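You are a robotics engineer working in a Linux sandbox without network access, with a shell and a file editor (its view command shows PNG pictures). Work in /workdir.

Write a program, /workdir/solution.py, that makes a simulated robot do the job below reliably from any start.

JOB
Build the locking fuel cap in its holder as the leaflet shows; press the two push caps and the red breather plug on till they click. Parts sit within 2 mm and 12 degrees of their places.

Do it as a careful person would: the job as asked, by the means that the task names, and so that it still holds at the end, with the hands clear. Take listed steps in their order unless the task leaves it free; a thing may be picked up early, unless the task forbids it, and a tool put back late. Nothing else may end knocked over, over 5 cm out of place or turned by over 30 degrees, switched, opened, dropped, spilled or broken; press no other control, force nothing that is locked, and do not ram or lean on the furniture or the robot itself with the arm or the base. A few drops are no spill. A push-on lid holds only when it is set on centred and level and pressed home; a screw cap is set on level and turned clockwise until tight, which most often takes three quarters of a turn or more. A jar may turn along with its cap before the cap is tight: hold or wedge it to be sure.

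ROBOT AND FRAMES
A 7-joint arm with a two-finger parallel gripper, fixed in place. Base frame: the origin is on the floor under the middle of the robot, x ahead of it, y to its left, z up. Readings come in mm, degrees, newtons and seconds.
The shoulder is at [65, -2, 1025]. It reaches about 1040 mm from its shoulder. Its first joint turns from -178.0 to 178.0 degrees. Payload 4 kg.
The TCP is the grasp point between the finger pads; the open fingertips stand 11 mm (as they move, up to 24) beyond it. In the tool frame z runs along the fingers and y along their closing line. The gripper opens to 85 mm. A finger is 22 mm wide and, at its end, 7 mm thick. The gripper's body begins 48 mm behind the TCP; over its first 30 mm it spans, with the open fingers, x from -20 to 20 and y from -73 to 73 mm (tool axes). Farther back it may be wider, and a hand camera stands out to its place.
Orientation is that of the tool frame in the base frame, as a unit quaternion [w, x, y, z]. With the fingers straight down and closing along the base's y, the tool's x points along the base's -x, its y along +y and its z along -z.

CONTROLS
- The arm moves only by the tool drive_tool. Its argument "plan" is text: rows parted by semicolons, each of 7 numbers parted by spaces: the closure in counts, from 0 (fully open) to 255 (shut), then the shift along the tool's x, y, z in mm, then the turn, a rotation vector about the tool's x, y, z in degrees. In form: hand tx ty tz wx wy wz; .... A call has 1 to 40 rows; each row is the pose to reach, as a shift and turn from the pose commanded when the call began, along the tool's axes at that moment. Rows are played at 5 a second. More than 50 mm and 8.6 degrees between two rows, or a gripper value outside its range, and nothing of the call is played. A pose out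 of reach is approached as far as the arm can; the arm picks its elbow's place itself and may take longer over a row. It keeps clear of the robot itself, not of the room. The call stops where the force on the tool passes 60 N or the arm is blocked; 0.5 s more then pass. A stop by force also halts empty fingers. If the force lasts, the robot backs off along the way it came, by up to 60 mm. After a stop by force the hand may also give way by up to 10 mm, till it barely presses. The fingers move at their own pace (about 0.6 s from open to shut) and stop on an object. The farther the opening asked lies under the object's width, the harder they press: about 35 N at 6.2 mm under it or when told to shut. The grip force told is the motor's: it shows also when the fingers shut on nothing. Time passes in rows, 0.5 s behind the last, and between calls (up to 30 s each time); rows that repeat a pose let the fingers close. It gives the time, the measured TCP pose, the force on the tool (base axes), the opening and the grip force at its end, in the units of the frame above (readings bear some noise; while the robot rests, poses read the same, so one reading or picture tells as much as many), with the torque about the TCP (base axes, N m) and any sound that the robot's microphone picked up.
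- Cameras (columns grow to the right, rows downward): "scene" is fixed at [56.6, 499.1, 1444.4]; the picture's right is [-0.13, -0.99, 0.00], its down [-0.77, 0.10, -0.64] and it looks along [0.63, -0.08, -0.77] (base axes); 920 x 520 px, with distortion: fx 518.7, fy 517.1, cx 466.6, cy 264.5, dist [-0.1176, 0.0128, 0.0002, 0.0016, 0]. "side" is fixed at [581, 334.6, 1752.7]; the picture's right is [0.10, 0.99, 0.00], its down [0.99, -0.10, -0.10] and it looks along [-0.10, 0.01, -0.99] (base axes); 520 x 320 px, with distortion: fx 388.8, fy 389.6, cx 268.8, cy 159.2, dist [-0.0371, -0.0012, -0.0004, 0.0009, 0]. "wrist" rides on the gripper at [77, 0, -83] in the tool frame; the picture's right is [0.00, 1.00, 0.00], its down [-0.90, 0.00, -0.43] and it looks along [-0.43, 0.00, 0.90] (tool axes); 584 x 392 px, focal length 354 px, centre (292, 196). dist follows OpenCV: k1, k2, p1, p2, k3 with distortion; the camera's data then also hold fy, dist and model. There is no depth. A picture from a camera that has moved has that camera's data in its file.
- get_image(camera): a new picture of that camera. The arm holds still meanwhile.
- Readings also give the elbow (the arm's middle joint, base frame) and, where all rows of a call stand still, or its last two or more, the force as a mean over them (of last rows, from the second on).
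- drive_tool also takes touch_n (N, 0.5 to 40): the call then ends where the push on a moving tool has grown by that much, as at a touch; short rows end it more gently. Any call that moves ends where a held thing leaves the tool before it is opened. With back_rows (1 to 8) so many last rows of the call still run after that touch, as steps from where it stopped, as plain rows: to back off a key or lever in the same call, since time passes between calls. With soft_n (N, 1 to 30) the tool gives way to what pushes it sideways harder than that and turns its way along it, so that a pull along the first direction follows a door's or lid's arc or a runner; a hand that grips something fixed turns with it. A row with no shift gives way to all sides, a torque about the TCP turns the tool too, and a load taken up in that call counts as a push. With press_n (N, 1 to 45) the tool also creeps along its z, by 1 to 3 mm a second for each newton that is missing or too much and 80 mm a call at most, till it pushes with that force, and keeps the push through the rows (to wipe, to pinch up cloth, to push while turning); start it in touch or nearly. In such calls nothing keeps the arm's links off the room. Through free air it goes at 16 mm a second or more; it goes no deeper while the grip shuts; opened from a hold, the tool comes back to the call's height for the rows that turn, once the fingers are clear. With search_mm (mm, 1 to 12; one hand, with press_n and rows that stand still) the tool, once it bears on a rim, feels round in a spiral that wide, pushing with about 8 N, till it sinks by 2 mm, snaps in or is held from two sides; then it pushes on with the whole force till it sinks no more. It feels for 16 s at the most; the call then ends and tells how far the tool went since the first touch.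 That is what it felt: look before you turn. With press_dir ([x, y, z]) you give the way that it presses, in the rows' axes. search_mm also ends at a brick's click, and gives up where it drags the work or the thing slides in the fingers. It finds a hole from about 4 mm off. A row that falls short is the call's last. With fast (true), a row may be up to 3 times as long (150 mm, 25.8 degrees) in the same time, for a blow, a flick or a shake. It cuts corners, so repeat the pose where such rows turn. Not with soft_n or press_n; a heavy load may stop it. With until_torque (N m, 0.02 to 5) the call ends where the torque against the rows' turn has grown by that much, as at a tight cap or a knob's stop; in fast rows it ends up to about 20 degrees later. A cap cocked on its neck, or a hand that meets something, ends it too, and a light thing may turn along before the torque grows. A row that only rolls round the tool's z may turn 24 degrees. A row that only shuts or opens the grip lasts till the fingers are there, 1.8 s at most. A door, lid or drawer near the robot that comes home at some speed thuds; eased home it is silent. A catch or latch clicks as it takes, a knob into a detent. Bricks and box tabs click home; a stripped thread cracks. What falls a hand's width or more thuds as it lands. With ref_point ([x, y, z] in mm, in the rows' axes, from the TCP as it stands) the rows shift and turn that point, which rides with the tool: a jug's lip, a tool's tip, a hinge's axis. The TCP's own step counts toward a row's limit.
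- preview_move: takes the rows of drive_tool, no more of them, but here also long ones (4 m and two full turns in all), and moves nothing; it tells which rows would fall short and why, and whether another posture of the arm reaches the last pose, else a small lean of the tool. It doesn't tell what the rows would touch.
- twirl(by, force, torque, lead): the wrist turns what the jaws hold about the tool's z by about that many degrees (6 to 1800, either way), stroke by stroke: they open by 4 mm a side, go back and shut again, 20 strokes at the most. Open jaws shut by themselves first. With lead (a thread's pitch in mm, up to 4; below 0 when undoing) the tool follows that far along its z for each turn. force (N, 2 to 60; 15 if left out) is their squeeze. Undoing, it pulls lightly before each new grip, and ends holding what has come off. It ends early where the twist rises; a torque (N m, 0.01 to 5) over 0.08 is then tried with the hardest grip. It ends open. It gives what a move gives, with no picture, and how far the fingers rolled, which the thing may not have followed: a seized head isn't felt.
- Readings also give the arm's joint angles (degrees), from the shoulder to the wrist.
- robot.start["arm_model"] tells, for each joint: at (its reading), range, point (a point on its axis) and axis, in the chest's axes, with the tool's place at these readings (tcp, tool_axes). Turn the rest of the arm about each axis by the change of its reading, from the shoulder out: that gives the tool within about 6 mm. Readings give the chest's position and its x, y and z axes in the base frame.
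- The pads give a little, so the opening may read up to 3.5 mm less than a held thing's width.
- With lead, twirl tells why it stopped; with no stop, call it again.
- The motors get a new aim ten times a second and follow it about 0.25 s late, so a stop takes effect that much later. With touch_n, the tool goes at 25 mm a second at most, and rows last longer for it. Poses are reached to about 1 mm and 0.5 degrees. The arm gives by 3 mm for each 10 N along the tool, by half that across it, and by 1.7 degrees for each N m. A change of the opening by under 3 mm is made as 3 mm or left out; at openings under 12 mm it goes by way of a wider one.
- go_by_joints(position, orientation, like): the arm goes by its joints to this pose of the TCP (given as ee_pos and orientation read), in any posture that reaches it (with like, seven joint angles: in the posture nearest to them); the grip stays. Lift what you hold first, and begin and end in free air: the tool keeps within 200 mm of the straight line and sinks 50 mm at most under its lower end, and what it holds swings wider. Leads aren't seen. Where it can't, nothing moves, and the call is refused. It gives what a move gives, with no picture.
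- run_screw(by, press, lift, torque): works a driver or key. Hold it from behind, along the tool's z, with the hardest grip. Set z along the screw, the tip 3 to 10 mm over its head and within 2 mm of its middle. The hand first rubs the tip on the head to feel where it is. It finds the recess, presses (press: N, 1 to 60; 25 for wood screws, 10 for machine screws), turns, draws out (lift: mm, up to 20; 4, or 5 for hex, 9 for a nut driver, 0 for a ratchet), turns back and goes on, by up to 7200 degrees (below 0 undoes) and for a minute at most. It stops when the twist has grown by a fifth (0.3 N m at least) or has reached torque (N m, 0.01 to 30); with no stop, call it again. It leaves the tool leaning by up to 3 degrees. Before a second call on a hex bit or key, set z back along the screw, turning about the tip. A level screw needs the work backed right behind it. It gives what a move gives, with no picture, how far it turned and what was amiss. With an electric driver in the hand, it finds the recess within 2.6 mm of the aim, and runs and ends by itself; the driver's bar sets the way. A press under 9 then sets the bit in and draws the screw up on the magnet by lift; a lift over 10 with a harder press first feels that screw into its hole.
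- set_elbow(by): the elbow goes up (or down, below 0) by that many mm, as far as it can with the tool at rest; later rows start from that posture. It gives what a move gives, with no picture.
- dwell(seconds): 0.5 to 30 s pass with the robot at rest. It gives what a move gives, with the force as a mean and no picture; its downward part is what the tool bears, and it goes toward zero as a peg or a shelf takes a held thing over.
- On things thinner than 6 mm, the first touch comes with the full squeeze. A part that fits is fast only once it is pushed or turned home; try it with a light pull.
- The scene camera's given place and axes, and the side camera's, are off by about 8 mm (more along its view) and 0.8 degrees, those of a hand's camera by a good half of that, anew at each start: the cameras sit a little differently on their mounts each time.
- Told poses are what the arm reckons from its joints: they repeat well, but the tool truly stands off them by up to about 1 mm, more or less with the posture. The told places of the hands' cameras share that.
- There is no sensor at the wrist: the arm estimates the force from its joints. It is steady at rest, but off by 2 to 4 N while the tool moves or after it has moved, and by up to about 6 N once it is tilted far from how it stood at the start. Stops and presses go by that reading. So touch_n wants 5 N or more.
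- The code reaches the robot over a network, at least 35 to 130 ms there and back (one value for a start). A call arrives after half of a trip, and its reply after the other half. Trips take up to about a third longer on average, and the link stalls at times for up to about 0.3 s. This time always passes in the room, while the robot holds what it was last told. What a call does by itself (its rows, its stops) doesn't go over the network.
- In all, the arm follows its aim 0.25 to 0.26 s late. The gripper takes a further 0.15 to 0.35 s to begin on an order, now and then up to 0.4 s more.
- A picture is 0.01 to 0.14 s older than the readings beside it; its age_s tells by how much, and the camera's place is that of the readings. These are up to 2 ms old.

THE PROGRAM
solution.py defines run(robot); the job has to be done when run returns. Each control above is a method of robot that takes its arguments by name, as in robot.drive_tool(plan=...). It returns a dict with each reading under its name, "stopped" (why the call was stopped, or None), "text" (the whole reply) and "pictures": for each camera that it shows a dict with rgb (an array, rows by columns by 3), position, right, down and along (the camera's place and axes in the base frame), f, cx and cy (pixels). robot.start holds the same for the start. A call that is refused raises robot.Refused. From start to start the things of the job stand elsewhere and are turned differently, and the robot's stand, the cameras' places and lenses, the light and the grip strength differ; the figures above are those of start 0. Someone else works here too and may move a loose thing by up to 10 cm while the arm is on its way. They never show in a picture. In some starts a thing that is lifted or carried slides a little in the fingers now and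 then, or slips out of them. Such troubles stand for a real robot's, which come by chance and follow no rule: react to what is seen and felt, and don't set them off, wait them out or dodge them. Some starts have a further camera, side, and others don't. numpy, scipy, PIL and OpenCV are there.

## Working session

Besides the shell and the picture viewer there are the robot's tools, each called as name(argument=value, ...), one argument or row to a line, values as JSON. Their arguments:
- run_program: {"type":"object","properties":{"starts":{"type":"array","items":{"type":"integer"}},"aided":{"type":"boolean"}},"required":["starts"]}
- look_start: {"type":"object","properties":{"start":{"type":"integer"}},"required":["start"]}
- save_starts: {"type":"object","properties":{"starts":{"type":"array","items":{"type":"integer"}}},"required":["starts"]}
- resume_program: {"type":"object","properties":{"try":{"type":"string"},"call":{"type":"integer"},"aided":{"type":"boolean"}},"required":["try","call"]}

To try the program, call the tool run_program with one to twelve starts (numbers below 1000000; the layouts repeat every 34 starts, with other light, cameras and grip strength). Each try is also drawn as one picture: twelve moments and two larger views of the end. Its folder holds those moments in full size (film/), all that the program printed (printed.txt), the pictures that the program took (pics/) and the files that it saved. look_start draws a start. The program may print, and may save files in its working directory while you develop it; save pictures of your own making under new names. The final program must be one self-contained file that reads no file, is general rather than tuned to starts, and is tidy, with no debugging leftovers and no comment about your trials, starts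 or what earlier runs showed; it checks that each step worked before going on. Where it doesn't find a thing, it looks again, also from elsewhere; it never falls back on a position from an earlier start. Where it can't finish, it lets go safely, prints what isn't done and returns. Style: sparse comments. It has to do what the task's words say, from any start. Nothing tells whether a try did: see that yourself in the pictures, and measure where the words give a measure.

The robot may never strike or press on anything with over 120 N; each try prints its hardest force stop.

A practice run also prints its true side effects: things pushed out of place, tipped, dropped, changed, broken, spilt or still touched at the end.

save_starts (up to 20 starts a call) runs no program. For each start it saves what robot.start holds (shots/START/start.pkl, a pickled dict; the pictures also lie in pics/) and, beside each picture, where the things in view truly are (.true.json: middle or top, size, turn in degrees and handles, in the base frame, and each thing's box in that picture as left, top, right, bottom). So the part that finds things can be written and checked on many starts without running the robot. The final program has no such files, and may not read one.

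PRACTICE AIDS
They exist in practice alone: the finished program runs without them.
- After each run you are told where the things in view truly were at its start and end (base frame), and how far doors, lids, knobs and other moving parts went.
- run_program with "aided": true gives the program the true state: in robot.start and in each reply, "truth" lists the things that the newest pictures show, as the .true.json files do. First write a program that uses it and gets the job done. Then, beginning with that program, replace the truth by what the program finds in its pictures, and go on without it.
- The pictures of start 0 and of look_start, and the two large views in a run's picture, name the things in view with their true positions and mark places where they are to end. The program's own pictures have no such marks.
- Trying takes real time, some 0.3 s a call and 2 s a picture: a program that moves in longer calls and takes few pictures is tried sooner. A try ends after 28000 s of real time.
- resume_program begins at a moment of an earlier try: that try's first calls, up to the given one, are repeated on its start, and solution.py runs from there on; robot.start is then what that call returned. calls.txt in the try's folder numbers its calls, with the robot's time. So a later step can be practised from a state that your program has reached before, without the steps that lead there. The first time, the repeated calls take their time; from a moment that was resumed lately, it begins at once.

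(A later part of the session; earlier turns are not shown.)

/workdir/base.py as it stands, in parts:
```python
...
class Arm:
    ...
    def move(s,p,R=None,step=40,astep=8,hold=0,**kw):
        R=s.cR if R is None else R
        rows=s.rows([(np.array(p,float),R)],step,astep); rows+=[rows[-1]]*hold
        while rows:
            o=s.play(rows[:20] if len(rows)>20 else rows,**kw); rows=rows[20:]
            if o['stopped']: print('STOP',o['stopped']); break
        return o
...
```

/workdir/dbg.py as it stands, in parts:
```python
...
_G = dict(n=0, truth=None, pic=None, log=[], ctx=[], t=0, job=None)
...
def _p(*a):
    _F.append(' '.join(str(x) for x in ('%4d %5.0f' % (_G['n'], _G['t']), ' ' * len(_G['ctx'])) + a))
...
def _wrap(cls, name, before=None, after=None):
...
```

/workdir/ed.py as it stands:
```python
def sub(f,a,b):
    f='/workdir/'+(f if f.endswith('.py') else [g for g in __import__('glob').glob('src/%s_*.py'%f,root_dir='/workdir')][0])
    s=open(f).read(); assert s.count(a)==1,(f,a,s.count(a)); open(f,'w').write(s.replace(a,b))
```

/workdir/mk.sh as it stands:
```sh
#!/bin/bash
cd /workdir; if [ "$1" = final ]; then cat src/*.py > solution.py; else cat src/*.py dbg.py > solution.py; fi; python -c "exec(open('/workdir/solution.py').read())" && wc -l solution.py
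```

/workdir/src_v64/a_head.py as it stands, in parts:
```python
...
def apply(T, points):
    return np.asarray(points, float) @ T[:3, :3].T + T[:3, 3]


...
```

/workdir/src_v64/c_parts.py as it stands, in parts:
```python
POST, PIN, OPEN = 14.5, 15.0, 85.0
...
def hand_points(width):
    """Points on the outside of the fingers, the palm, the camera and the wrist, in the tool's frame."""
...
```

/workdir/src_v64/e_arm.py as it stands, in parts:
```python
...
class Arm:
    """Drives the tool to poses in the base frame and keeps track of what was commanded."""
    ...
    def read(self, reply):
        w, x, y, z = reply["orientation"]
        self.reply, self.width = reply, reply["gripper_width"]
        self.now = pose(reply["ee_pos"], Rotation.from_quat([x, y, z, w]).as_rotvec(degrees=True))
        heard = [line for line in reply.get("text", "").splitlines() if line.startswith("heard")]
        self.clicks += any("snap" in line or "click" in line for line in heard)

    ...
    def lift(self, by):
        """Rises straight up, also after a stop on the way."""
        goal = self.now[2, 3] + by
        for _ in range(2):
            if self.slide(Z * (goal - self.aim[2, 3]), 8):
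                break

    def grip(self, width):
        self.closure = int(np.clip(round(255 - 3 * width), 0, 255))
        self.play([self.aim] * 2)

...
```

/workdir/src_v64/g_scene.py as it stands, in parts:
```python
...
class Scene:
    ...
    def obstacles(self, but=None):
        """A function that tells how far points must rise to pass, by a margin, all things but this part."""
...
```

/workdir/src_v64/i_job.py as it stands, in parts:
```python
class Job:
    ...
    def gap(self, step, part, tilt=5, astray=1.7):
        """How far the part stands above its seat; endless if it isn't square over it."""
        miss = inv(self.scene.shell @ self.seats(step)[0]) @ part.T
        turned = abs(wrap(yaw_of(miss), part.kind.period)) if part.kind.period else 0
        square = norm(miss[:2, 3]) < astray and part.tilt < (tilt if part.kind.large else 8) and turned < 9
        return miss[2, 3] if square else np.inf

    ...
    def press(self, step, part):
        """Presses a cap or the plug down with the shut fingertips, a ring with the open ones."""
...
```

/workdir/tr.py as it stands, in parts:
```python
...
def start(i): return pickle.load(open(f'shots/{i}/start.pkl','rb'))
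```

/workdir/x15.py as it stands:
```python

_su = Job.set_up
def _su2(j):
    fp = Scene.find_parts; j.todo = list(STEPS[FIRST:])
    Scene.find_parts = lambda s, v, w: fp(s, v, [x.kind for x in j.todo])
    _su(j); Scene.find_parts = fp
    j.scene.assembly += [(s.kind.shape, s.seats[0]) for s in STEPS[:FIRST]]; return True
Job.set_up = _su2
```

```bash
cd /workdir; export OMP_NUM_THREADS=1 OPENBLAS_NUM_THREADS=1; grep -n "^STEPS" -B14 -A22 src/c_parts.py | cut -c1-150; grep -n "\.grip(" src/*.py; cat runs/065_start2044/printed.txt; wc -l runs/065_start2044/calls.txt; tail -110 runs/065_start2044/calls.txt | sed 's/ s drive_tool//; s/ s get_image/ IMG/' | tr '\n' ';'; ls runs/065_start2044/pics | grep png | tail -36 | tr '\n' ' ' | sed 's/_wrist.png//g'
```

```text
204-
205-class Step:
206-    """A part's seat in the shell's frame. The part engages depth above it and, till it is pressed, stands proud."""
207-
208-    def __init__(self, kind, seat, grips, depth, turns=(0,), parent=None, proud=0):
209-        self.kind, self.grips, self.depth, self.parent, self.proud = kind, grips, depth, parent, proud
210-        self.seats = [seat @ spin(Z, turn + flip) for turn in turns for flip in range(0, 360, kind.period or 180)]
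211-
212-
213-ANY = range(0, 180, 15)
214-CAP_GRIPS, LATCH_GRIPS = [Grip(11.8, 2.5, 4, floor=39.5)], [Grip(14, 5, 6.5, offset=3, floor=30.7)]
215-# The gasket is taken by its wall, so that it stays round; on its pedestal only a leaning hand gets deep enough.
216-GASKET_GRIPS = [Grip(9.7, 0.6, 1.2, (90,), offset=24.2, floor=19.4),
217-                Grip(9.7, -0.8, -0.4, (90,), offset=22.8, roll=25, gap=8, air=-3.1, floor=13.3)]
218:STEPS = [
219-    Step(BARREL, shift(z=5), [Grip(7, 22.3, 24, (90,), floor=26.8)], 21),
220-    Step(SPRING, shift(z=5), [Grip(48.4, 1.5, 3.5, tilt=20, floor=13)], 14, ANY),
221-    Step(PLATE, shift(z=11), [Grip(60, -2.6, 0.3, tilt=20, air=-2.6, floor=13.5)], 8, ANY),
222-    Step(GASKET, shift(z=13.2), GASKET_GRIPS, 7, proud=4.3),
223-    Step(BODY, shift(z=19), [Grip(42, 2.5, 4.5, ANY, tilt=20, floor=20)], 27),
224-    Step(CAM, shift(z=26), [Grip(13.2, 6, 7, (90,), floor=35)], 9, parent=BARREL),
225-    Step(LATCH, shift(PIN + 0.3, 0, 26), LATCH_GRIPS, 8, parent=BODY),
226-    Step(LATCH, spin(Z, 180) @ shift(PIN + 0.3, 0, 26), LATCH_GRIPS, 8, parent=BODY),
227-    Step(COVER, shift(z=36.4), [Grip(42, -2, 0.3, ANY, tilt=20, air=-2, floor=36.7)], 9.8),
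228-    Step(CAP, shift(0, POST, 38.8), CAP_GRIPS, 7.4, (90,), proud=1.4),
229-    Step(CAP, shift(0, -POST, 38.8), CAP_GRIPS, 7.4, (90,), proud=1.4),
230-    Step(PLUG, shift(z=36.1), [Grip(13.9, 4.5, 7, floor=39.5)], 2.8, (90,), parent=COVER, proud=1.2),
231-]
232-# Grips that serve only to move a standing part to where the hand can take it well.
233-CARRYING_GRIPS = {
234-    BARREL: [Grip(13.6, 8, 14, (0, -30, -15, 15, 30), tilt=40), Grip(17.6, 8, 12, (90,), tilt=40)],
235-    SPRING: [Grip(48.4, 1, 3.5, tilt=40)],
236-    PLATE: [Grip(60, -2.6, 0.5, tilt=40, air=-2.6)],
237-    GASKET: [Grip(9.7, 0.6, 1.2, (90,), offset=24.2, tilt=30), GASKET_GRIPS[1]],
238-    BODY: [Grip(42, 2, 5.5, ANY, tilt=40)],
239-    CAM: [Grip(13.2, 3, 7, ANY, tilt=40)],
240-    LATCH: [Grip(14, 3, 6.5, tilt=40), Grip(19.9, -1.5, -1, (90,), offset=2.25, air=-1.5)],
src/h_hand.py:112:        self.arm.grip(OPEN)
src/i_job.py:25:        arm.grip(OPEN)
src/i_job.py:83:        self.arm.grip(OPEN)
src/i_job.py:168:        arm.grip(grasp.opening)
src/i_job.py:193:            arm.grip(grasp.grip.least - squeeze)
src/i_job.py:249:        self.arm.grip(max(self.grasp.width, 8.5) + gap)
src/i_job.py:283:        arm.grip(0)
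src/i_job.py:358:            arm.grip(width)
src/i_job.py:409:            arm.grip(max(arm.width, 9) + 4)
Trying again, as a part slipped out.
Trying again, as the latch isn't where it was.
Trying again, as the latch didn't come up.
Trying again, as the plug didn't come up.
Trying again, as the arm was stopped.
The fuel cap is built.
591 runs/065_start2044/calls.txt
482 796.7;483 796.7 IMG;484 798.1;485 799.5;486 799.6 IMG;487 802.2;488 802.3 IMG;489 803.2;490 803.2 IMG;491 804.1;492 806.9;493 807.6;494 809.0;495 810.0;496 811.3;497 813.1;498 814.5;499 814.6 IMG;500 818.4;501 818.5 IMG;502 820.9;503 822.9;504 825.4;505 827.6;506 829.4;507 831.1;508 834.2;509 834.2 IMG;510 838.1;511 838.2 IMG;512 839.8;513 845.0;514 845.1 IMG;515 849.3;516 849.4 IMG;517 851.3;518 856.9;519 856.9 IMG;520 857.7;521 859.5;522 859.5 IMG;523 861.7;524 863.0;525 864.4;526 866.1;527 868.0;528 869.0;529 870.4;530 871.7;531 872.8;532 876.1;533 876.2 IMG;534 880.6;535 880.6 IMG;536 887.3;537 891.4;538 891.5 IMG;539 892.3;540 894.1;541 894.1 IMG;542 896.3;543 897.7;544 900.7;545 902.9;546 903.6;547 905.0;548 906.0;549 907.3;550 909.1;551 910.9;552 911.0 IMG;553 914.0;554 914.1 IMG;555 916.1;556 919.5;557 919.5 IMG;558 920.3;559 922.1;560 922.1 IMG;561 923.5;562 924.9;563 924.9 IMG;564 928.4;565 928.5 IMG;566 929.6;567 929.7 IMG;568 930.7;569 930.7 IMG;570 931.7;571 933.6;572 934.4;573 935.7;574 936.7;575 938.3;576 940.2;577 941.6;578 941.7 IMG;579 945.6;580 945.6 IMG;581 948.2;582 950.2;583 952.7;584 954.9;585 956.7;586 958.4;587 961.5;588 961.5 IMG;589 965.4;590 965.5 IMG;591 968.2;494 503 505 515 517 520 522 525 528 531 533 535 545 547 555 557 560 562 565 569 580 582 585 588 600 602 605 608 611 613 615 617 626 628 637 639 
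```

View /workdir/runs/065_start2044/film.png

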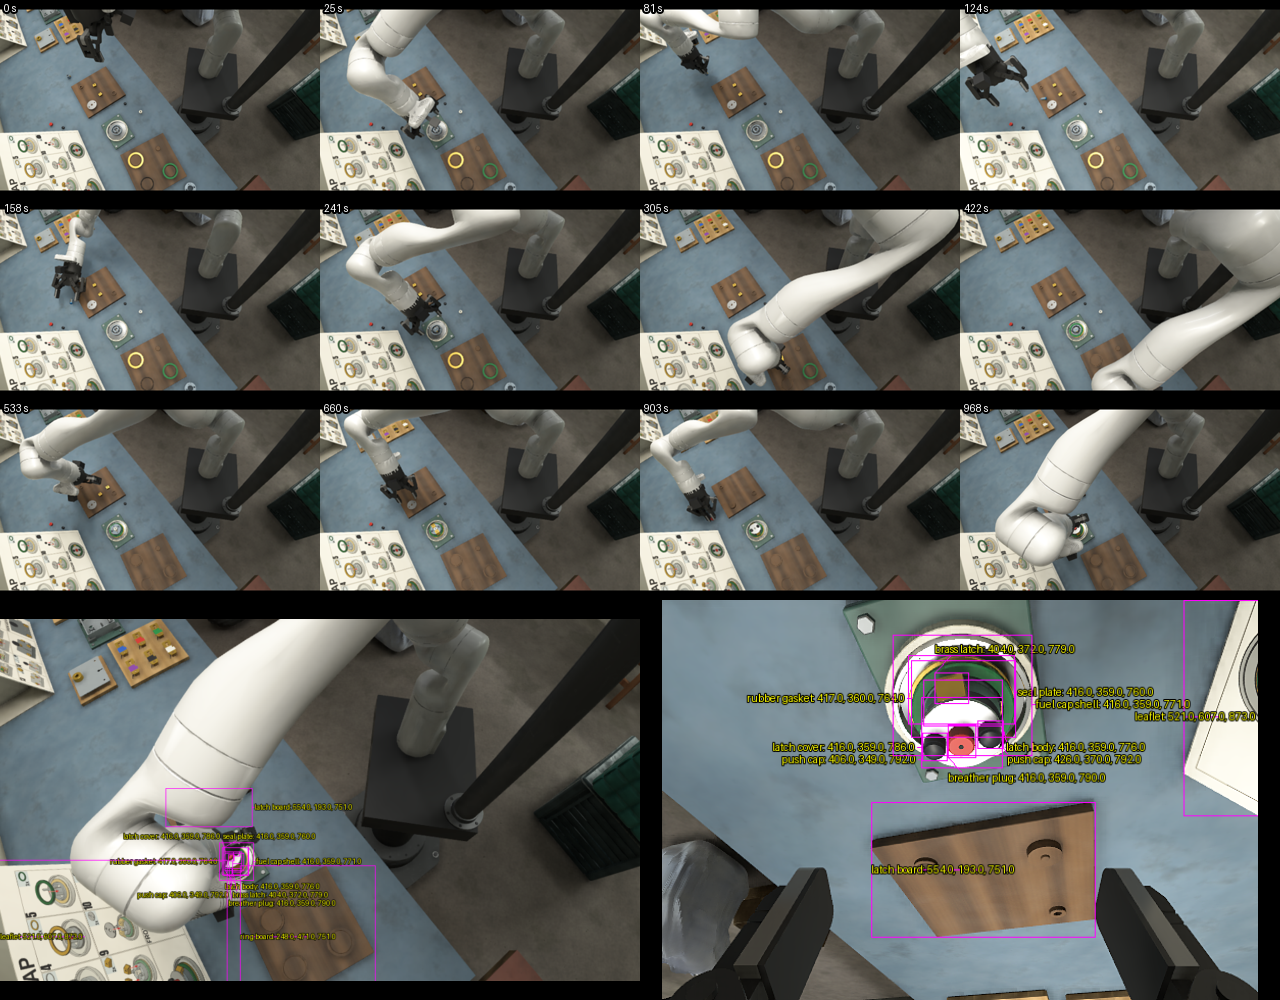

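```bash
cd /workdir; cat > solution.py <<'E'
def run(robot):
    print(robot.start["text"][:1500])
E
```

```text
(no output)
```

resume_program(
  try="065_start2044",
  call=524,
)

```text
start 2044: the program ran to its end; ended at 863 s after 0 calls; force stops 0; side effects: none; picture: runs/067_start2044/film.png
truly, at the start (base frame, mm): fuel cap barrel middle [720.0, 141.0, 755.0], turned 17.0 degrees; seal spring middle [257.0, 538.0, 763.0], turned -53.0 degrees; seal plate middle [315.0, 462.0, 761.0], turned -53.0 degrees; rubber gasket middle [181.0, 480.0, 762.0], turned -53.0 degrees; latch body middle [98.0, 531.0, 749.0], turned -63.0 degrees; drive cam middle [337.0, 262.0, 745.0], turned -73.0 degrees; brass latch middle [533.0, 212.0, 757.0], turned -37.0 degrees; brass latch middle [573.0, 170.0, 757.0], turned -51.0 degrees; latch cover middle [552.0, 269.0, 761.0], turned -35.0 degrees; push cap middle [656.0, 386.0, 745.0], turned 171.0 degrees; push cap middle [414.0, 234.0, 745.0], turned -58.0 degrees; breather plug middle [716.0, 382.0, 746.0], turned 119.0 degrees; fuel cap shell middle [416.0, 359.0, 771.0], turned -45.0 degrees; latch board middle [554.0, 193.0, 751.0], turned -45.0 degrees
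truly, at the end (base frame, mm): fuel cap barrel middle [416.0, 360.0, 768.0], turned -46.0 degrees; seal spring middle [416.0, 360.0, 756.0], turned -82.0 degrees; seal plate middle [416.0, 359.0, 760.0], turned -71.0 degrees; rubber gasket middle [417.0, 360.0, 764.0], turned -112.0 degrees; latch body middle [416.0, 359.0, 776.0], turned 135.0 degrees; drive cam middle [416.0, 360.0, 779.0], turned -46.0 degrees; brass latch middle [404.0, 372.0, 779.0], turned 135.0 degrees; brass latch middle [428.0, 347.0, 779.0], turned -46.0 degrees; latch cover middle [416.0, 359.0, 786.0], turned -44.0 degrees; push cap middle [426.0, 370.0, 792.0], turned 126.0 degrees; push cap middle [406.0, 349.0, 792.0], turned -117.0 degrees; breather plug middle [711.0, 381.0, 747.0], turned 112.0 degrees; latch board middle [554.0, 193.0, 751.0], turned -45.0 degrees; leaflet middle [521.0, 607.0, 873.0], turned -49.0 degrees; fuel cap shell middle [416.0, 359.0, 771.0], turned -45.0 degrees
time_s: 863.0
ee_pos: [715.4, 382.9, 796.2]
orientation: [-0.033, 0.92, 0.381, 0.08]
force: [0.0, 0.3, -0.6]
ft_torque: [-0.02, -0.03, -0.09]
gripper_width: 5.3
finger_force: 0.0
joint angles: [32.8, 71.4, 16.6, 29.7, -19.6, 70.8, 21.4]
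elbow: [398.9, 211.1, 1157.1]
joints allow a turn about the tool's z of: [200.0, -160.0]
chest position: [0.1, -0.1, 1024.7]
chest axes: [[1.0, 0.0, 0.0], [0.0, 1.0, 0.0], [0.0, 0.0, 1.0]]
stopped in row 4: the held thing left the tool; the commanded pose is now the measured one
```

resume_program(
  try="065_start2044",
  call=527,
)

```text
start 2044: the program ran to its end; ended at 870 s after 0 calls; force stops 0; side effects: none; picture: runs/068_start2044/film.png
truly, at the start (base frame, mm): fuel cap barrel middle [720.0, 141.0, 755.0], turned 17.0 degrees; seal spring middle [257.0, 538.0, 763.0], turned -53.0 degrees; seal plate middle [315.0, 462.0, 761.0], turned -53.0 degrees; rubber gasket middle [181.0, 480.0, 762.0], turned -53.0 degrees; latch body middle [98.0, 531.0, 749.0], turned -63.0 degrees; drive cam middle [337.0, 262.0, 745.0], turned -73.0 degrees; brass latch middle [533.0, 212.0, 757.0], turned -37.0 degrees; brass latch middle [573.0, 170.0, 757.0], turned -51.0 degrees; latch cover middle [552.0, 269.0, 761.0], turned -35.0 degrees; push cap middle [656.0, 386.0, 745.0], turned 171.0 degrees; push cap middle [414.0, 234.0, 745.0], turned -58.0 degrees; breather plug middle [716.0, 382.0, 746.0], turned 119.0 degrees; fuel cap shell middle [416.0, 359.0, 771.0], turned -45.0 degrees; latch board middle [554.0, 193.0, 751.0], turned -45.0 degrees
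truly, at the end (base frame, mm): seal plate middle [416.0, 359.0, 760.0], turned -71.0 degrees; rubber gasket middle [417.0, 360.0, 764.0], turned -112.0 degrees; latch body middle [416.0, 359.0, 776.0], turned 135.0 degrees; brass latch middle [404.0, 372.0, 779.0], turned 135.0 degrees; brass latch middle [428.0, 347.0, 779.0], turned -46.0 degrees; latch cover middle [416.0, 359.0, 786.0], turned -44.0 degrees; push cap middle [426.0, 370.0, 792.0], turned 126.0 degrees; push cap middle [406.0, 349.0, 792.0], turned -117.0 degrees; breather plug middle [734.0, 355.0, 746.0], turned -39.0 degrees; latch board middle [554.0, 193.0, 751.0], turned -45.0 degrees; fuel cap shell middle [416.0, 359.0, 771.0], turned -45.0 degrees; leaflet middle [521.0, 607.0, 873.0], turned -49.0 degrees
time_s: 870.4
ee_pos: [701.1, 364.9, 802.1]
orientation: [-0.131, 0.99, 0.022, 0.054]
force: [2.6, -1.2, -0.3]
ft_torque: [0.36, 0.33, 0.03]
gripper_width: 85.1
finger_force: 0.0
joint angles: [39.4, 68.1, 44.8, 47.8, -57.7, 69.1, 0.3]
elbow: [367.9, 243.1, 1178.1]
joints allow a turn about the tool's z of: [170.0, -200.0]
chest position: [0.1, -0.1, 1024.7]
chest axes: [[1.0, 0.0, 0.0], [0.0, 1.0, 0.0], [0.0, 0.0, 1.0]]
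```

```bash
cd /workdir; sed -n 76,94p src/h_hand.py; sed -n 133,200p src/h_hand.py
```

```text
            at = apply(part.T, (kind.middle[0], 0, height))
            at += frame[:3, 1] * (span.min() + grip.width / 2 - at @ frame[:3, 1])
            for tilt, along in itertools.product((0, -15, 15, -30, 30, -45, 45), (0, -5, 5, -8, 8, -10, 10)):
                T = placed(frame, at) @ fingertips_at(0, tilt, along, grip.width) @ shift(z=4)
                cost = skew + abs(roll) + abs(tilt) / 3 + along ** 2 * (0.3 + skew / 60) + abs(height - heights[0])
                yield Grasp(kind, part.T, T, grip, cost, swing=0)


class Hand:
    """Plans free poses and ways for the hand among the things on the bench."""

    def __init__(self, arm, eye, scene):
        self.arm, self.eye, self.scene, self.failed = arm, eye, scene, []

    def awkwardness(self, T):
        spare, bend, roll = self.arm.posture(T)
        turn = abs(roll - self.arm.posture(self.arm.aim)[2])
        return turn / 60 + abs(roll) / 40 + abs(bend - 70) / 15 + 100 / max(spare, 5) + 100 * (not self.arm.reaches(T))

    def feasible(self, part, grasps):
        """Those of the grasps that are in reach and free, raised and opened to suit, the easiest first."""
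        rise, found = self.scene.obstacles(but=part), []
        for grasp in sorted(grasps, key=lambda grasp: grasp.cost):
            if sum(other.cost < grasp.cost for other in found) >= 8:
                break
            if not (self.arm.reaches(grasp.T) and self.arm.reaches(moved(grasp.T, 50 * Z), 4)):
                continue
            options = []
            for risk, gap, margin in ((45, 4, 0.5), (30, 6, 1), (12, 10, 2), (3, 14, 3), (0, 14, 7)):
                gap = min(gap, grasp.grip.gap)
                points = np.vstack([hand_points(grasp.width), hand_points(grasp.width + gap)])
                margins = np.where(points[:, 2] < -40, 15, margin)
                lift = max(rise(apply(grasp.T, points), margins) + grasp.grip.air, 0)
                if lift > grasp.give:
                    break
                options.append((risk + 20 * lift / grasp.give, lift, gap))
            if options:
                cost, lift, gap = min(options)
                grasp.T, grasp.opening, grasp.give = moved(grasp.T, Z * lift), grasp.width + gap, grasp.give - lift
                failures = sum(norm((T - grasp.T)[:3, 3]) < 10 and abs(T[:3, 1] @ grasp.T[:3, 1]) > 0.9
                               for T in self.failed)
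                grasp.risk += cost + 25 * failures
                grasp.cost += cost + 25 * failures + self.awkwardness(grasp.T)
                found += [grasp] if failures < 3 else []
        return sorted(found, key=lambda grasp: grasp.cost)

    def seat_for(self, grasp, seats):
        """The easiest of these equal seats, in the shell's frame, for a part held so; None if there is none."""
        rise, points, found = self.scene.obstacles(), hand_points(grasp.width + 5), []
        for seat in seats:
            T = self.scene.shell @ seat @ inv(grasp.held)
            above = moved(T, 60 * Z)
            if self.arm.reaches(T) and self.arm.reaches(above) and rise(apply(above, points), 8) < 5:
                found.append((self.awkwardness(T), seat))
        return min(found, key=lambda item: item[0], default=(0, None))[1]

    def way_out(self, part):
        """A pose for the shut fingertips on the part, and a shift that draws it toward more room; or None."""
        rise, points, found = self.scene.obstacles(but=part), part.points, []
        top, hand = points[points[:, 2] > points[:, 2].max() - 0.5].mean(0), hand_points(0)

        def free(by):
            return rise(points + by, -1) < 1 and self.scene.inside(top + by) > 40

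        def room(by):
            return sum(rise(points + by, margin) < 1 for margin in range(2, 22, 2))

        rolls, present = part.kind is not LATCH and 45 < part.tilt < 135, room(0)
        ways = [way for way in circle(1, 0, 36) if not rolls or abs(way @ part.T[:3, 2]) > 0.85]
        shifts = [by for way in ways for by in itertools.takewhile(free, np.outer(range(5, 51, 5), way))]
        gains = sorted(((room(by) - present - norm(by) / 20, by) for by in shifts), key=lambda item: -item[0])
        for by in [by for gain, by in gains[:12] if gain > 0.5]:
            for yaw, along, aside in itertools.product(range(0, 360, 15), (0, -6, 6), (0, -3, 3)):
                T = moved(fingertips_at(yaw, 0, along, 0) @ shift(y=aside), top)
                if all(self.arm.reaches(P) and rise(apply(P, hand), np.where(hand[:, 2] < -40, 15, 1)) < -0.5
                       for P in (moved(T, by * share) for share in np.linspace(0, 1, 8))):
                    found.append((abs(along) + 2 * abs(aside) + self.awkwardness(T), T))
            if found:
                return min(found, key=lambda item: item[0])[1], by
        return None

    def landing(self, grasp, part=None):
        """A free tool pose that puts the part down on the bare bench; None if there is none."""
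        scene, kind = self.scene, grasp.kind
        attitude = inv(grasp.held) if grasp.swing is None else grasp.T @ spin(Y, grasp.swing)
        rise, foot = scene.obstacles(but=part), np.r_[self.arm.base[:2], scene.bench]
        points = np.vstack([hand_points(grasp.width + gap) for gap in (0, grasp.grip.gap)])
```

resume_program(
  try="065_start2044",
  call=528,
)

```text
start 2044: the program ran to its end; ended at 871 s after 0 calls; force stops 0; side effects: none; picture: runs/069_start2044/film.png
truly, at the start (base frame, mm): fuel cap barrel middle [720.0, 141.0, 755.0], turned 17.0 degrees; seal spring middle [257.0, 538.0, 763.0], turned -53.0 degrees; seal plate middle [315.0, 462.0, 761.0], turned -53.0 degrees; rubber gasket middle [181.0, 480.0, 762.0], turned -53.0 degrees; latch body middle [98.0, 531.0, 749.0], turned -63.0 degrees; drive cam middle [337.0, 262.0, 745.0], turned -73.0 degrees; brass latch middle [533.0, 212.0, 757.0], turned -37.0 degrees; brass latch middle [573.0, 170.0, 757.0], turned -51.0 degrees; latch cover middle [552.0, 269.0, 761.0], turned -35.0 degrees; push cap middle [656.0, 386.0, 745.0], turned 171.0 degrees; push cap middle [414.0, 234.0, 745.0], turned -58.0 degrees; breather plug middle [716.0, 382.0, 746.0], turned 119.0 degrees; fuel cap shell middle [416.0, 359.0, 771.0], turned -45.0 degrees; latch board middle [554.0, 193.0, 751.0], turned -45.0 degrees
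truly, at the end (base frame, mm): seal plate middle [416.0, 359.0, 760.0], turned -71.0 degrees; rubber gasket middle [417.0, 360.0, 764.0], turned -112.0 degrees; latch body middle [416.0, 359.0, 776.0], turned 135.0 degrees; brass latch middle [404.0, 372.0, 779.0], turned 135.0 degrees; brass latch middle [428.0, 347.0, 779.0], turned -46.0 degrees; latch cover middle [416.0, 359.0, 786.0], turned -44.0 degrees; push cap middle [426.0, 370.0, 792.0], turned 126.0 degrees; push cap middle [406.0, 349.0, 792.0], turned -117.0 degrees; breather plug middle [734.0, 355.0, 746.0], turned -39.0 degrees; latch board middle [554.0, 193.0, 751.0], turned -45.0 degrees; fuel cap shell middle [416.0, 359.0, 771.0], turned -45.0 degrees; leaflet middle [521.0, 607.0, 873.0], turned -49.0 degrees
time_s: 871.5
ee_pos: [700.7, 364.4, 801.1]
orientation: [-0.129, 0.99, 0.022, 0.054]
force: [2.2, -1.9, 0.1]
mean force: [2.19, -1.87, 0.06]
ft_torque: [0.43, 0.31, 0.07]
gripper_width: 85.1
finger_force: 0.1
joint angles: [39.4, 68.1, 44.8, 48.0, -57.6, 69.1, 0.4]
elbow: [367.9, 243.1, 1177.9]
joints allow a turn about the tool's z of: [170.0, -200.0]
chest position: [0.1, -0.1, 1024.7]
chest axes: [[1.0, 0.0, 0.0], [0.0, 1.0, 0.0], [0.0, 0.0, 1.0]]
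```

```bash
cd /workdir; ls runs/068_start2044 runs/069_start2044; tail -8 runs/068_start2044/calls.txt; tail -8 runs/069_start2044/calls.txt
```

```text
runs/068_start2044:
calls.txt
film
film.png
printed.txt
solution.py

runs/069_start2044:
calls.txt
film
film.png
printed.txt
solution.py
520 857.7 s drive_tool
521 859.5 s drive_tool
522 859.5 s get_image
523 861.7 s drive_tool
524 863.0 s drive_tool
525 864.4 s drive_tool
526 866.2 s drive_tool
527 870.4 s drive_tool
521 859.5 s drive_tool
522 859.5 s get_image
523 861.7 s drive_tool
524 863.0 s drive_tool
525 864.4 s drive_tool
526 866.2 s drive_tool
527 870.4 s drive_tool
528 871.5 s drive_tool
```

```bash
cd /workdir; export OMP_NUM_THREADS=1 OPENBLAS_NUM_THREADS=1; cat > t2.py <<'E'
from ed import sub
sub('h','''    def travel(self, goal, load=np.zeros((0, 3))):
''','''    def open_to(self, width):
        """Sets the empty hand's opening, rising first if the fingers would meet something as they move."""
        arm = self.arm
        swept = np.vstack([hand_points(round(w)) for w in np.linspace(arm.width, width, 8)])
        need = self.scene.obstacles()(apply(arm.now, swept), 4) + 6
        if need > 0:
            arm.lift(need)
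        arm.grip(width)

    def travel(self, goal, load=np.zeros((0, 3))):
''')
sub('h','''        self.arm.grip(OPEN)
''','''        self.open_to(OPEN)
''')
sub('i','''        self.arm.grip(OPEN)
''','''        self.hand.open_to(OPEN)
''')
sub('i','''        arm.grip(grasp.opening)
''','''        self.hand.open_to(grasp.opening)
''')
sub('i','''        arm.grip(0)
''','''        self.hand.open_to(0)
''')
sub('i','''            arm.grip(width)
''','''            self.hand.open_to(width)
''')
sub('i','''        if self.gap(step, part) < 1.8 and (not step.proud or self.presses >= (2 if silent else 1)):
            if silent:
                print("The %s is in its place and was pressed hard, but no click was heard." % part.kind.name)
''','''        if self.gap(step, part) < (step.proud / 2 if silent else 1.8) and self.presses >= bool(step.proud) + silent:
            if silent:
                print("The %s is pressed right down, though no click was heard." % part.kind.name)
''')
sub('i','''            self.presses += 1
            self.press(step, part)
''','''            self.press(step, part)
            self.presses += 1
''')
E
python t2.py; cat >> dbg.py <<'E'
_lf = Arm.lift
def _lf2(a, by):
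    if _G['ctx'][-1:] == ['open_to']: _p('LIFT before opening %.1f' % by, '/'.join(_G['ctx']))
    _lf(a, by)
Arm.lift = _lf2
_wrap(Hand, 'open_to')
E
./mk.sh; python -c "import ast;ast.parse(open('solution.py').read())"; sed -n '/def advance/,/return False/p' src/i_job.py; cat sm.py; grep -h "examine_seat ->" runs/06[0-4]_*/log.txt | head -3
```

```text
2037 solution.py
    def advance(self, step):
        """Looks at the step's part and does what it needs next. True once it is home."""
        part = self.locate(step)
        silent = part.kind in (CAP, PLUG) and not self.arm.clicks
        if self.gap(step, part) < (step.proud / 2 if silent else 1.8) and self.presses >= bool(step.proud) + silent:
            if silent:
                print("The %s is pressed right down, though no click was heard." % part.kind.name)
            self.accept(step, part)
            return True
        if self.pressable(step, part) and self.presses < 3:
            self.press(step, part)
            self.presses += 1
        else:
            self.mount(step, part)
        return False
import glob,sys,re
# compact summary: sm.py firstrun [lastrun]
a=int(sys.argv[1]); b=int(sys.argv[2]) if len(sys.argv)>2 else a
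for d in sorted(glob.glob('runs/*_start*'),key=lambda d:(int(d[5:8]),int(d.split('start')[1]))):
    if not a<=int(d[5:8])<=b: continue
    try: L=open(d+'/log.txt').read().split('\n')
    except FileNotFoundError: continue
    out=[]; cur=cn=''
    for l in L:
        t=l[11:].strip()
        if t.startswith('advance'):
            k=t.split()[-1]
            n=t.split()[-2]; out.append('|'+k if (k,n)!=(cur,cn) else ''); cur=k; cn=n
        elif t.startswith('set_up'): out.append('z'+t.split(']')[0].split()[-1]+' n%d'%t.count('np.float'))
        elif t.startswith('TROUBLE'): out.append(' <'+t[12:].replace('the '+cur+' ','').replace(cur+' ','')+' @'+l[:4].strip()+'>')
        elif t.startswith('relocate'): out.append(' RELOC')
        elif t.startswith('search_for ('): out.append(' SRCH'+t[-2])
        elif 'search_mm' in t: out.append(' sp' if cur!='plug' else '')
        elif t.startswith('rummage'): out.append(' RUM')
        elif t.startswith('way_out -> by'): out.append(' DRAW')
        elif t.startswith('DROP'): out.append(' DROP')
        elif t.startswith('make_room'): out.append(' ROOM')
        elif t.startswith('examine_seat'):
            q=float(t.split()[2]); dd=[float(x) for x in t.split('[')[1].split(']')[0].split()]
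            if q<(.42 if cur=='barrel' else .62) or max(map(abs,dd[:2]))>1.3 or dd[2]>(5 if cur=='gasket' else 2.6 if cur in('cap','plug') else 1.3): out.append(' seat(%.2f %.1f %.1f %.1f p%s)'%(q,*dd,t.split('pic ')[1].split()[0]))
        elif t.startswith('examine') or t.startswith('hunt') and not L[L.index(l)+1][11:].strip().startswith('examine '):
            m=re.search(r'(\S+) at .* tilt (\d+) TRUE d\[(.*)\] yaw \S+ tilt (\d+)',t); q=float(t.split()[3])
            if m:
                dd=max(abs(float(x)) for x in m.group(3).split())
                if q<(.42 if cur=='barrel' else .55) or dd>1.9 or abs(int(m.group(2))-int(m.group(4)))>5 or int(m.group(4))>3: out.append(' '+t[:2]+'(%.2f d%.0f t%s/%s)'%(q,dd,m.group(2),m.group(4)))
            elif q<.55: out.append(' ex(%.2f)'%q)
        elif t.startswith('. ') and ('thud' in t or 'left the tool' in t and cur!='gasket' or 'reach' in t or ('stopped' in t and 'as was asked' not in t and 'left the tool' not in t)):
            out.append(' ['+('thud' if 'thud' in t else 'left' if 'left the tool' in t else t[t.index('w ')+7:][:60])+' @'+l[:4].strip()+']')
        elif 'Traceback' in t: out.append(' CRASH')
    s=re.sub(r'\|\w+(?=\||$)','',''.join(out))
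    s=re.sub(r' DROP <rt slipped out pic \d+ @(\d+)>',r' D@\1',s)
    s=re.sub(r' (seat\(0\.[0-4][^)]*\) hu|hu|ex)\(0\.[0-3]\d d\d\d+ [^)]*\)','.',s)
    print(d[5:],'%ss'%L[-2][:10].split()[1],s[:2600],'=>',open(d+'/printed.txt').read().strip().split('\n')[-1][:90].replace('The fuel cap is built.','OK'))
  67   626    examine_seat -> 0.68 d [ 0.1  -0.13 -0.17] tilt 1 pic 22 TRUE d[ 0.8  0.3 -0.6] yaw 136.0 tilt 0 foot 774.0
  96   670    examine_seat -> 0.82 d [ 0.12 -0.15  0.22] tilt 0 pic 31 TRUE d[ 0.2 -0.4 -0.2] yaw 137.0 tilt 0 foot 785.0
 139   727    examine_seat -> 0.84 d [ 0.03 -0.34  1.67] tilt 1 pic 44 TRUE d[0.2 0.  0.8] yaw 110.0 tilt 0 foot 789.0
```

run_program(
  starts=[2047,2044,2041],
  aided=true,
)

```text
start 2047: the program ran to its end; ended at 775 s after 488 calls; force stops 0; side effects: none; picture: runs/070_start2047/film.png
truly, at the start (base frame, mm): fuel cap barrel middle [675.0, 406.0, 755.0], turned 164.0 degrees; seal spring middle [382.0, 492.0, 763.0], turned -51.0 degrees; seal plate middle [443.0, 418.0, 761.0], turned -51.0 degrees; rubber gasket middle [307.0, 431.0, 762.0], turned -51.0 degrees; latch body middle [534.0, 555.0, 749.0], turned 179.0 degrees; drive cam middle [804.0, -25.0, 745.0], turned 88.0 degrees; brass latch middle [624.0, 126.0, 757.0], turned -28.0 degrees; brass latch middle [671.0, 92.0, 757.0], turned -42.0 degrees; latch cover middle [634.0, 186.0, 761.0], turned -26.0 degrees; push cap middle [549.0, 109.0, 757.0], turned 72.0 degrees; push cap middle [601.0, 428.0, 745.0], turned -80.0 degrees; breather plug middle [678.0, 264.0, 747.0], turned 20.0 degrees; ring board middle [375.0, 424.0, 751.0], turned -51.0 degrees; fuel cap shell middle [593.0, 324.0, 771.0], turned -45.0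 degrees; latch board middle [648.0, 111.0, 751.0], turned -36.0 degrees
truly, at the end (base frame, mm): fuel cap barrel middle [593.0, 324.0, 768.0], turned 135.0 degrees; seal spring middle [593.0, 324.0, 756.0], turned -67.0 degrees; seal plate middle [593.0, 324.0, 760.0], turned -67.0 degrees; rubber gasket middle [594.0, 324.0, 764.0], turned -96.0 degrees; latch body middle [593.0, 324.0, 776.0], turned 135.0 degrees; drive cam middle [593.0, 324.0, 779.0], turned 137.0 degrees; brass latch middle [581.0, 336.0, 779.0], turned 135.0 degrees; brass latch middle [606.0, 311.0, 779.0], turned -45.0 degrees; latch cover middle [593.0, 324.0, 786.0], turned -45.0 degrees; push cap middle [603.0, 334.0, 792.0], turned 107.0 degrees; push cap middle [583.0, 314.0, 792.0], turned -81.0 degrees; breather plug middle [593.0, 324.0, 790.0], turned -21.0 degrees; fuel cap shell middle [593.0, 324.0, 771.0], turned -45.0 degrees; latch board middle [648.0, 111.0, 751.0], turned -36.0 degrees; ring board middle [375.0, 424.0, 751.0], turned -51.0 degrees; leaflet middle [863.0, 468.0, 873.0], turned -52.0 degrees
The fuel cap is built.

start 2044: the program ran to its end; ended at 773 s after 490 calls; force stops 0; side effects: none; picture: runs/070_start2044/film.png
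truly, at the start (base frame, mm): fuel cap barrel middle [720.0, 141.0, 755.0], turned 17.0 degrees; seal spring middle [257.0, 538.0, 763.0], turned -53.0 degrees; seal plate middle [315.0, 462.0, 761.0], turned -53.0 degrees; rubber gasket middle [181.0, 480.0, 762.0], turned -53.0 degrees; latch body middle [98.0, 531.0, 749.0], turned -63.0 degrees; drive cam middle [337.0, 262.0, 745.0], turned -73.0 degrees; brass latch middle [533.0, 212.0, 757.0], turned -37.0 degrees; brass latch middle [573.0, 170.0, 757.0], turned -51.0 degrees; latch cover middle [552.0, 269.0, 761.0], turned -35.0 degrees; push cap middle [656.0, 386.0, 745.0], turned 171.0 degrees; push cap middle [414.0, 234.0, 745.0], turned -58.0 degrees; breather plug middle [716.0, 382.0, 746.0], turned 119.0 degrees; fuel cap shell middle [416.0, 359.0, 771.0], turned -45.0 degrees; latch board middle [554.0, 193.0, 751.0], turned -45.0 degrees
truly, at the end (base frame, mm): fuel cap barrel middle [416.0, 359.0, 768.0], turned 135.0 degrees; seal spring middle [416.0, 360.0, 756.0], turned -69.0 degrees; seal plate middle [416.0, 360.0, 760.0], turned -67.0 degrees; rubber gasket middle [417.0, 360.0, 764.0], turned -110.0 degrees; latch body middle [416.0, 360.0, 776.0], turned 136.0 degrees; drive cam middle [416.0, 360.0, 779.0], turned -45.0 degrees; brass latch middle [403.0, 372.0, 779.0], turned 136.0 degrees; brass latch middle [428.0, 347.0, 779.0], turned -44.0 degrees; latch cover middle [416.0, 360.0, 786.0], turned -45.0 degrees; push cap middle [426.0, 370.0, 792.0], turned -113.0 degrees; push cap middle [406.0, 349.0, 792.0], turned -117.0 degrees; breather plug middle [416.0, 360.0, 790.0], turned 121.0 degrees; fuel cap shell middle [416.0, 359.0, 771.0], turned -44.0 degrees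; ring board middle [248.0, 471.0, 751.0], turned -53.0 degrees; leaflet middle [521.0, 607.0, 873.0], turned -49.0 degrees; latch board middle [554.0, 193.0, 751.0], turned -45.0 degrees
Trying again, as the latch didn't come up.
The fuel cap is built.

start 2041: the program ran to its end; ended at 966 s after 570 calls; force stops 0; side effects: none; picture: runs/070_start2041/film.png
truly, at the start (base frame, mm): fuel cap barrel middle [614.0, 470.0, 755.0], turned 45.0 degrees; seal spring middle [309.0, 576.0, 763.0], turned -65.0 degrees; seal plate middle [349.0, 489.0, 761.0], turned -65.0 degrees; rubber gasket middle [222.0, 536.0, 762.0], turned -65.0 degrees; latch body middle [426.0, 322.0, 749.0], turned -76.0 degrees; drive cam middle [492.0, 504.0, 745.0], turned 15.0 degrees; brass latch middle [632.0, 198.0, 757.0], turned -64.0 degrees; brass latch middle [650.0, 143.0, 757.0], turned -78.0 degrees; latch cover middle [675.0, 240.0, 761.0], turned -62.0 degrees; push cap middle [364.0, 304.0, 745.0], turned -98.0 degrees; push cap middle [670.0, 379.0, 745.0], turned 169.0 degrees; breather plug middle [630.0, 101.0, 758.0], turned 92.0 degrees; latch board middle [642.0, 172.0, 751.0], turned -72.0 degrees
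truly, at the end (base frame, mm): fuel cap barrel middle [522.0, 395.0, 768.0], turned -49.0 degrees; seal spring middle [522.0, 395.0, 756.0], turned -97.0 degrees; seal plate middle [522.0, 394.0, 760.0], turned -97.0 degrees; rubber gasket middle [523.0, 395.0, 764.0], turned -83.0 degrees; latch body middle [522.0, 395.0, 776.0], turned 133.0 degrees; drive cam middle [522.0, 394.0, 779.0], turned -48.0 degrees; brass latch middle [510.0, 408.0, 779.0], turned 133.0 degrees; brass latch middle [534.0, 383.0, 779.0], turned -47.0 degrees; latch cover middle [522.0, 395.0, 786.0], turned -47.0 degrees; push cap middle [533.0, 405.0, 792.0], turned -99.0 degrees; push cap middle [511.0, 385.0, 792.0], turned -178.0 degrees; breather plug middle [522.0, 395.0, 790.0], turned 121.0 degrees; fuel cap shell middle [522.0, 395.0, 771.0], turned -47.0 degrees; leaflet middle [649.0, 636.0, 873.0], turned -44.0 degrees; latch board middle [642.0, 172.0, 751.0], turned -72.0 degrees; ring board middle [286.0, 513.0, 751.0], turned -65.0 degrees
Trying again, as the barrel didn't come up.
Trying again, as the barrel didn't come up.
Trying again, as a part slipped out.
Trying again, as the body didn't come up.
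Trying again, as the latch isn't where it was.
The fuel cap is built.
```

```bash
cd /workdir; python sm.py 70; grep -h "LIFT\|advance" runs/070_start2047/log.txt | cut -c1-100 | tr '\n' ';' | tr -s ' '; echo; grep -h "LIFT" runs/070_start204[14]/log.txt | cut -c1-100 | tr '\n' ';' | tr -s ' '; echo; tail -12 runs/070_start2047/log.txt | cut -c1-220; cat src/*.py dbg.py x15.py > solution.py; echo "FIRST = 11" >> solution.py
```

```text
070_start2041 966s z740.11 n12|barrel RELOC [left @46] <didn't come up pic 18 @46> RELOC [left @80] <didn't come up pic 26 @80> ex(0.74 d1 t90/90) RELOC [left @95] <rt slipped out pic 30 @95> ex(0.68 d1 t93/90) RELOC ex(0.69 d1 t90/90) RELOC seat(0.36 -0.3 0.2 0.0 p47)|body [left @280] <didn't come up pic 80 @280>|latch <isn't where it was pic 110 @376>. SRCH0 => OK
070_start2044 773s z739.94 n12|latch [left @271] <didn't come up pic 86 @271>|cap RELOC|plug RELOC => OK
070_start2047 775s z740.28 n12|barrel RELOC|cam RELOC|plug hu(0.54 d1 t14/90) ex(0.62 d0 t90/90) RELOC => OK
 28 35 advance ======== 0 barrel; 47 83 advance ======== 0 barrel; 72 122 advance ======== 0 barrel; 77 129 advance ======== 1 spring; 101 167 advance ======== 1 spring; 106 173 advance ======== 2 plate; 132 205 advance ======== 2 plate; 137 211 advance ======== 3 gasket; 161 250 advance ======== 3 gasket; 177 280 advance ======== 3 gasket; 182 287 advance ======== 4 body; 206 334 advance ======== 4 body; 211 343 advance ======== 5 cam; 230 376 advance ======== 5 cam; 254 410 advance ======== 5 cam; 259 416 advance ======== 6 latch; 283 448 advance ======== 6 latch; 288 457 advance ======== 7 latch; 312 492 advance ======== 7 latch; 317 501 advance ======== 8 cover; 341 532 advance ======== 8 cover; 346 541 advance ======== 9 cap; 370 572 advance ======== 9 cap; 375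 580 LIFT before opening 7.9 advance/press/open_to; 381 592 advance ======== 9 cap; 386 601 advance ======== 10 cap; 410 633 advance ======== 10 cap; 415 640 LIFT before opening 8.8 advance/press/open_to; 423 656 advance ======== 10 cap; 428 666 advance ======== 11 plug; 447 713 advance ======== 11 plug; 471 744 advance ======== 11 plug; 476 751 LIFT before opening 8.0 advance/press/open_to; 482 763 advance ======== 11 plug;

 476   751      measure_shell fit pic 139 q 0.75 d [ 0.28 -0.14  0.01] r [0.   0.   0.45]
 476   751      measure_shell fit pic 139 q 0.75 d [ 0.28 -0.14  0.01] r [0.   0.   0.45]
 476   751    examine_seat -> 0.86 d [-0.04 -0.53  1.35] tilt 1 pic 139 TRUE d[ 0.6 -0.6  0.6] yaw -21.0 tilt 0 foot 785.0
 476   751   press home z 820.3
 476   751     LIFT before opening 8.0 advance/press/open_to
 480   759    . {'touch_n': 8} z 821.7 F [-0.9, 0.7, 2.2] w 0.0  
 481   761    . {'press_n': 16} z 820.0 F [-5.9, -2.8, 16.8] w 0.0  ['heard: snap']
 482   763  advance ======== 11 plug
 487   772      measure_shell fit pic 141 q 0.75 d [-0.07  0.05  0.01] r [ 0.    0.   -0.11]
 487   772      measure_shell fit pic 141 q 0.75 d [-0.07  0.05  0.01] r [ 0.    0.   -0.11]
 487   772    examine_seat -> 0.88 d [-0.24 -0.16  0.1 ] tilt 1 pic 141 TRUE d[-0.4  0.3 -0.4] yaw -21.0 tilt 0 foot 784.0
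 488   775  END
```

resume_program(
  try="065_start2047",
  call=533,
  aided=true,
)

```text
start 2047: the program ran to its end; ended at 984 s after 76 calls; force stops 0; side effects: none; picture: runs/071_start2047/film.png
truly, at the start (base frame, mm): fuel cap barrel middle [675.0, 406.0, 755.0], turned 164.0 degrees; seal spring middle [382.0, 492.0, 763.0], turned -51.0 degrees; seal plate middle [443.0, 418.0, 761.0], turned -51.0 degrees; rubber gasket middle [307.0, 431.0, 762.0], turned -51.0 degrees; latch body middle [534.0, 555.0, 749.0], turned 179.0 degrees; drive cam middle [804.0, -25.0, 745.0], turned 88.0 degrees; brass latch middle [624.0, 126.0, 757.0], turned -28.0 degrees; brass latch middle [671.0, 92.0, 757.0], turned -42.0 degrees; latch cover middle [634.0, 186.0, 761.0], turned -26.0 degrees; push cap middle [549.0, 109.0, 757.0], turned 72.0 degrees; push cap middle [601.0, 428.0, 745.0], turned -80.0 degrees; breather plug middle [678.0, 264.0, 747.0], turned 20.0 degrees; ring board middle [375.0, 424.0, 751.0], turned -51.0 degrees; fuel cap shell middle [593.0, 324.0, 771.0], turned -45.0 degrees; latch board middle [648.0, 111.0, 751.0], turned -36.0 degrees
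truly, at the end (base frame, mm): seal plate middle [593.0, 325.0, 760.0], turned -64.0 degrees; rubber gasket middle [594.0, 324.0, 764.0], turned -95.0 degrees; latch body middle [593.0, 324.0, 776.0], turned 138.0 degrees; brass latch middle [580.0, 336.0, 779.0], turned 138.0 degrees; brass latch middle [606.0, 312.0, 779.0], turned -42.0 degrees; latch cover middle [593.0, 324.0, 786.0], turned -42.0 degrees; push cap middle [603.0, 335.0, 792.0], turned 99.0 degrees; push cap middle [583.0, 313.0, 792.0], turned -78.0 degrees; breather plug middle [593.0, 324.0, 790.0], turned -20.0 degrees; fuel cap shell middle [593.0, 324.0, 771.0], turned -42.0 degrees; latch board middle [648.0, 111.0, 751.0], turned -36.0 degrees; ring board middle [375.0, 424.0, 751.0], turned -51.0 degrees; leaflet middle [863.0, 468.0, 873.0], turned -52.0 degrees
The fuel cap is built.
```

```bash
cd /workdir; tail -12 runs/071_start2047/log.txt | grep -v "fit pic" | cut -c1-200; ./mk.sh final; cp -r src src_v71; awk 'length>120' solution.py | wc -l; grep -c "truth\|open(" solution.py
```

```text
  64   960     examine_seat -> 0.86 d [-0.02  0.03  1.44] tilt 0 pic 27 TRUE d[-0.2  0.1  0.4] yaw -20.0 tilt 0 foot 785.0
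  64   960   press home z 820.4
  64   960     LIFT before opening 7.3 advance/press/open_to
  68   968    . {'touch_n': 8} z 821.6 F [-0.1, -0.6, 2.7] w 0.0  
  69   970    . {'press_n': 16} z 820.0 F [-4.0, -2.9, 16.7] w 0.0  ['heard: snap']
  70   972  advance ======== 11 plug
  75   981    examine_seat -> 0.88 d [-0.23  0.05  0.21] tilt 1 pic 29 TRUE d[-0.2  0.1 -0.6] yaw -20.0 tilt 0 foot 784.0
  76   984  END
1942 solution.py
0
0
```

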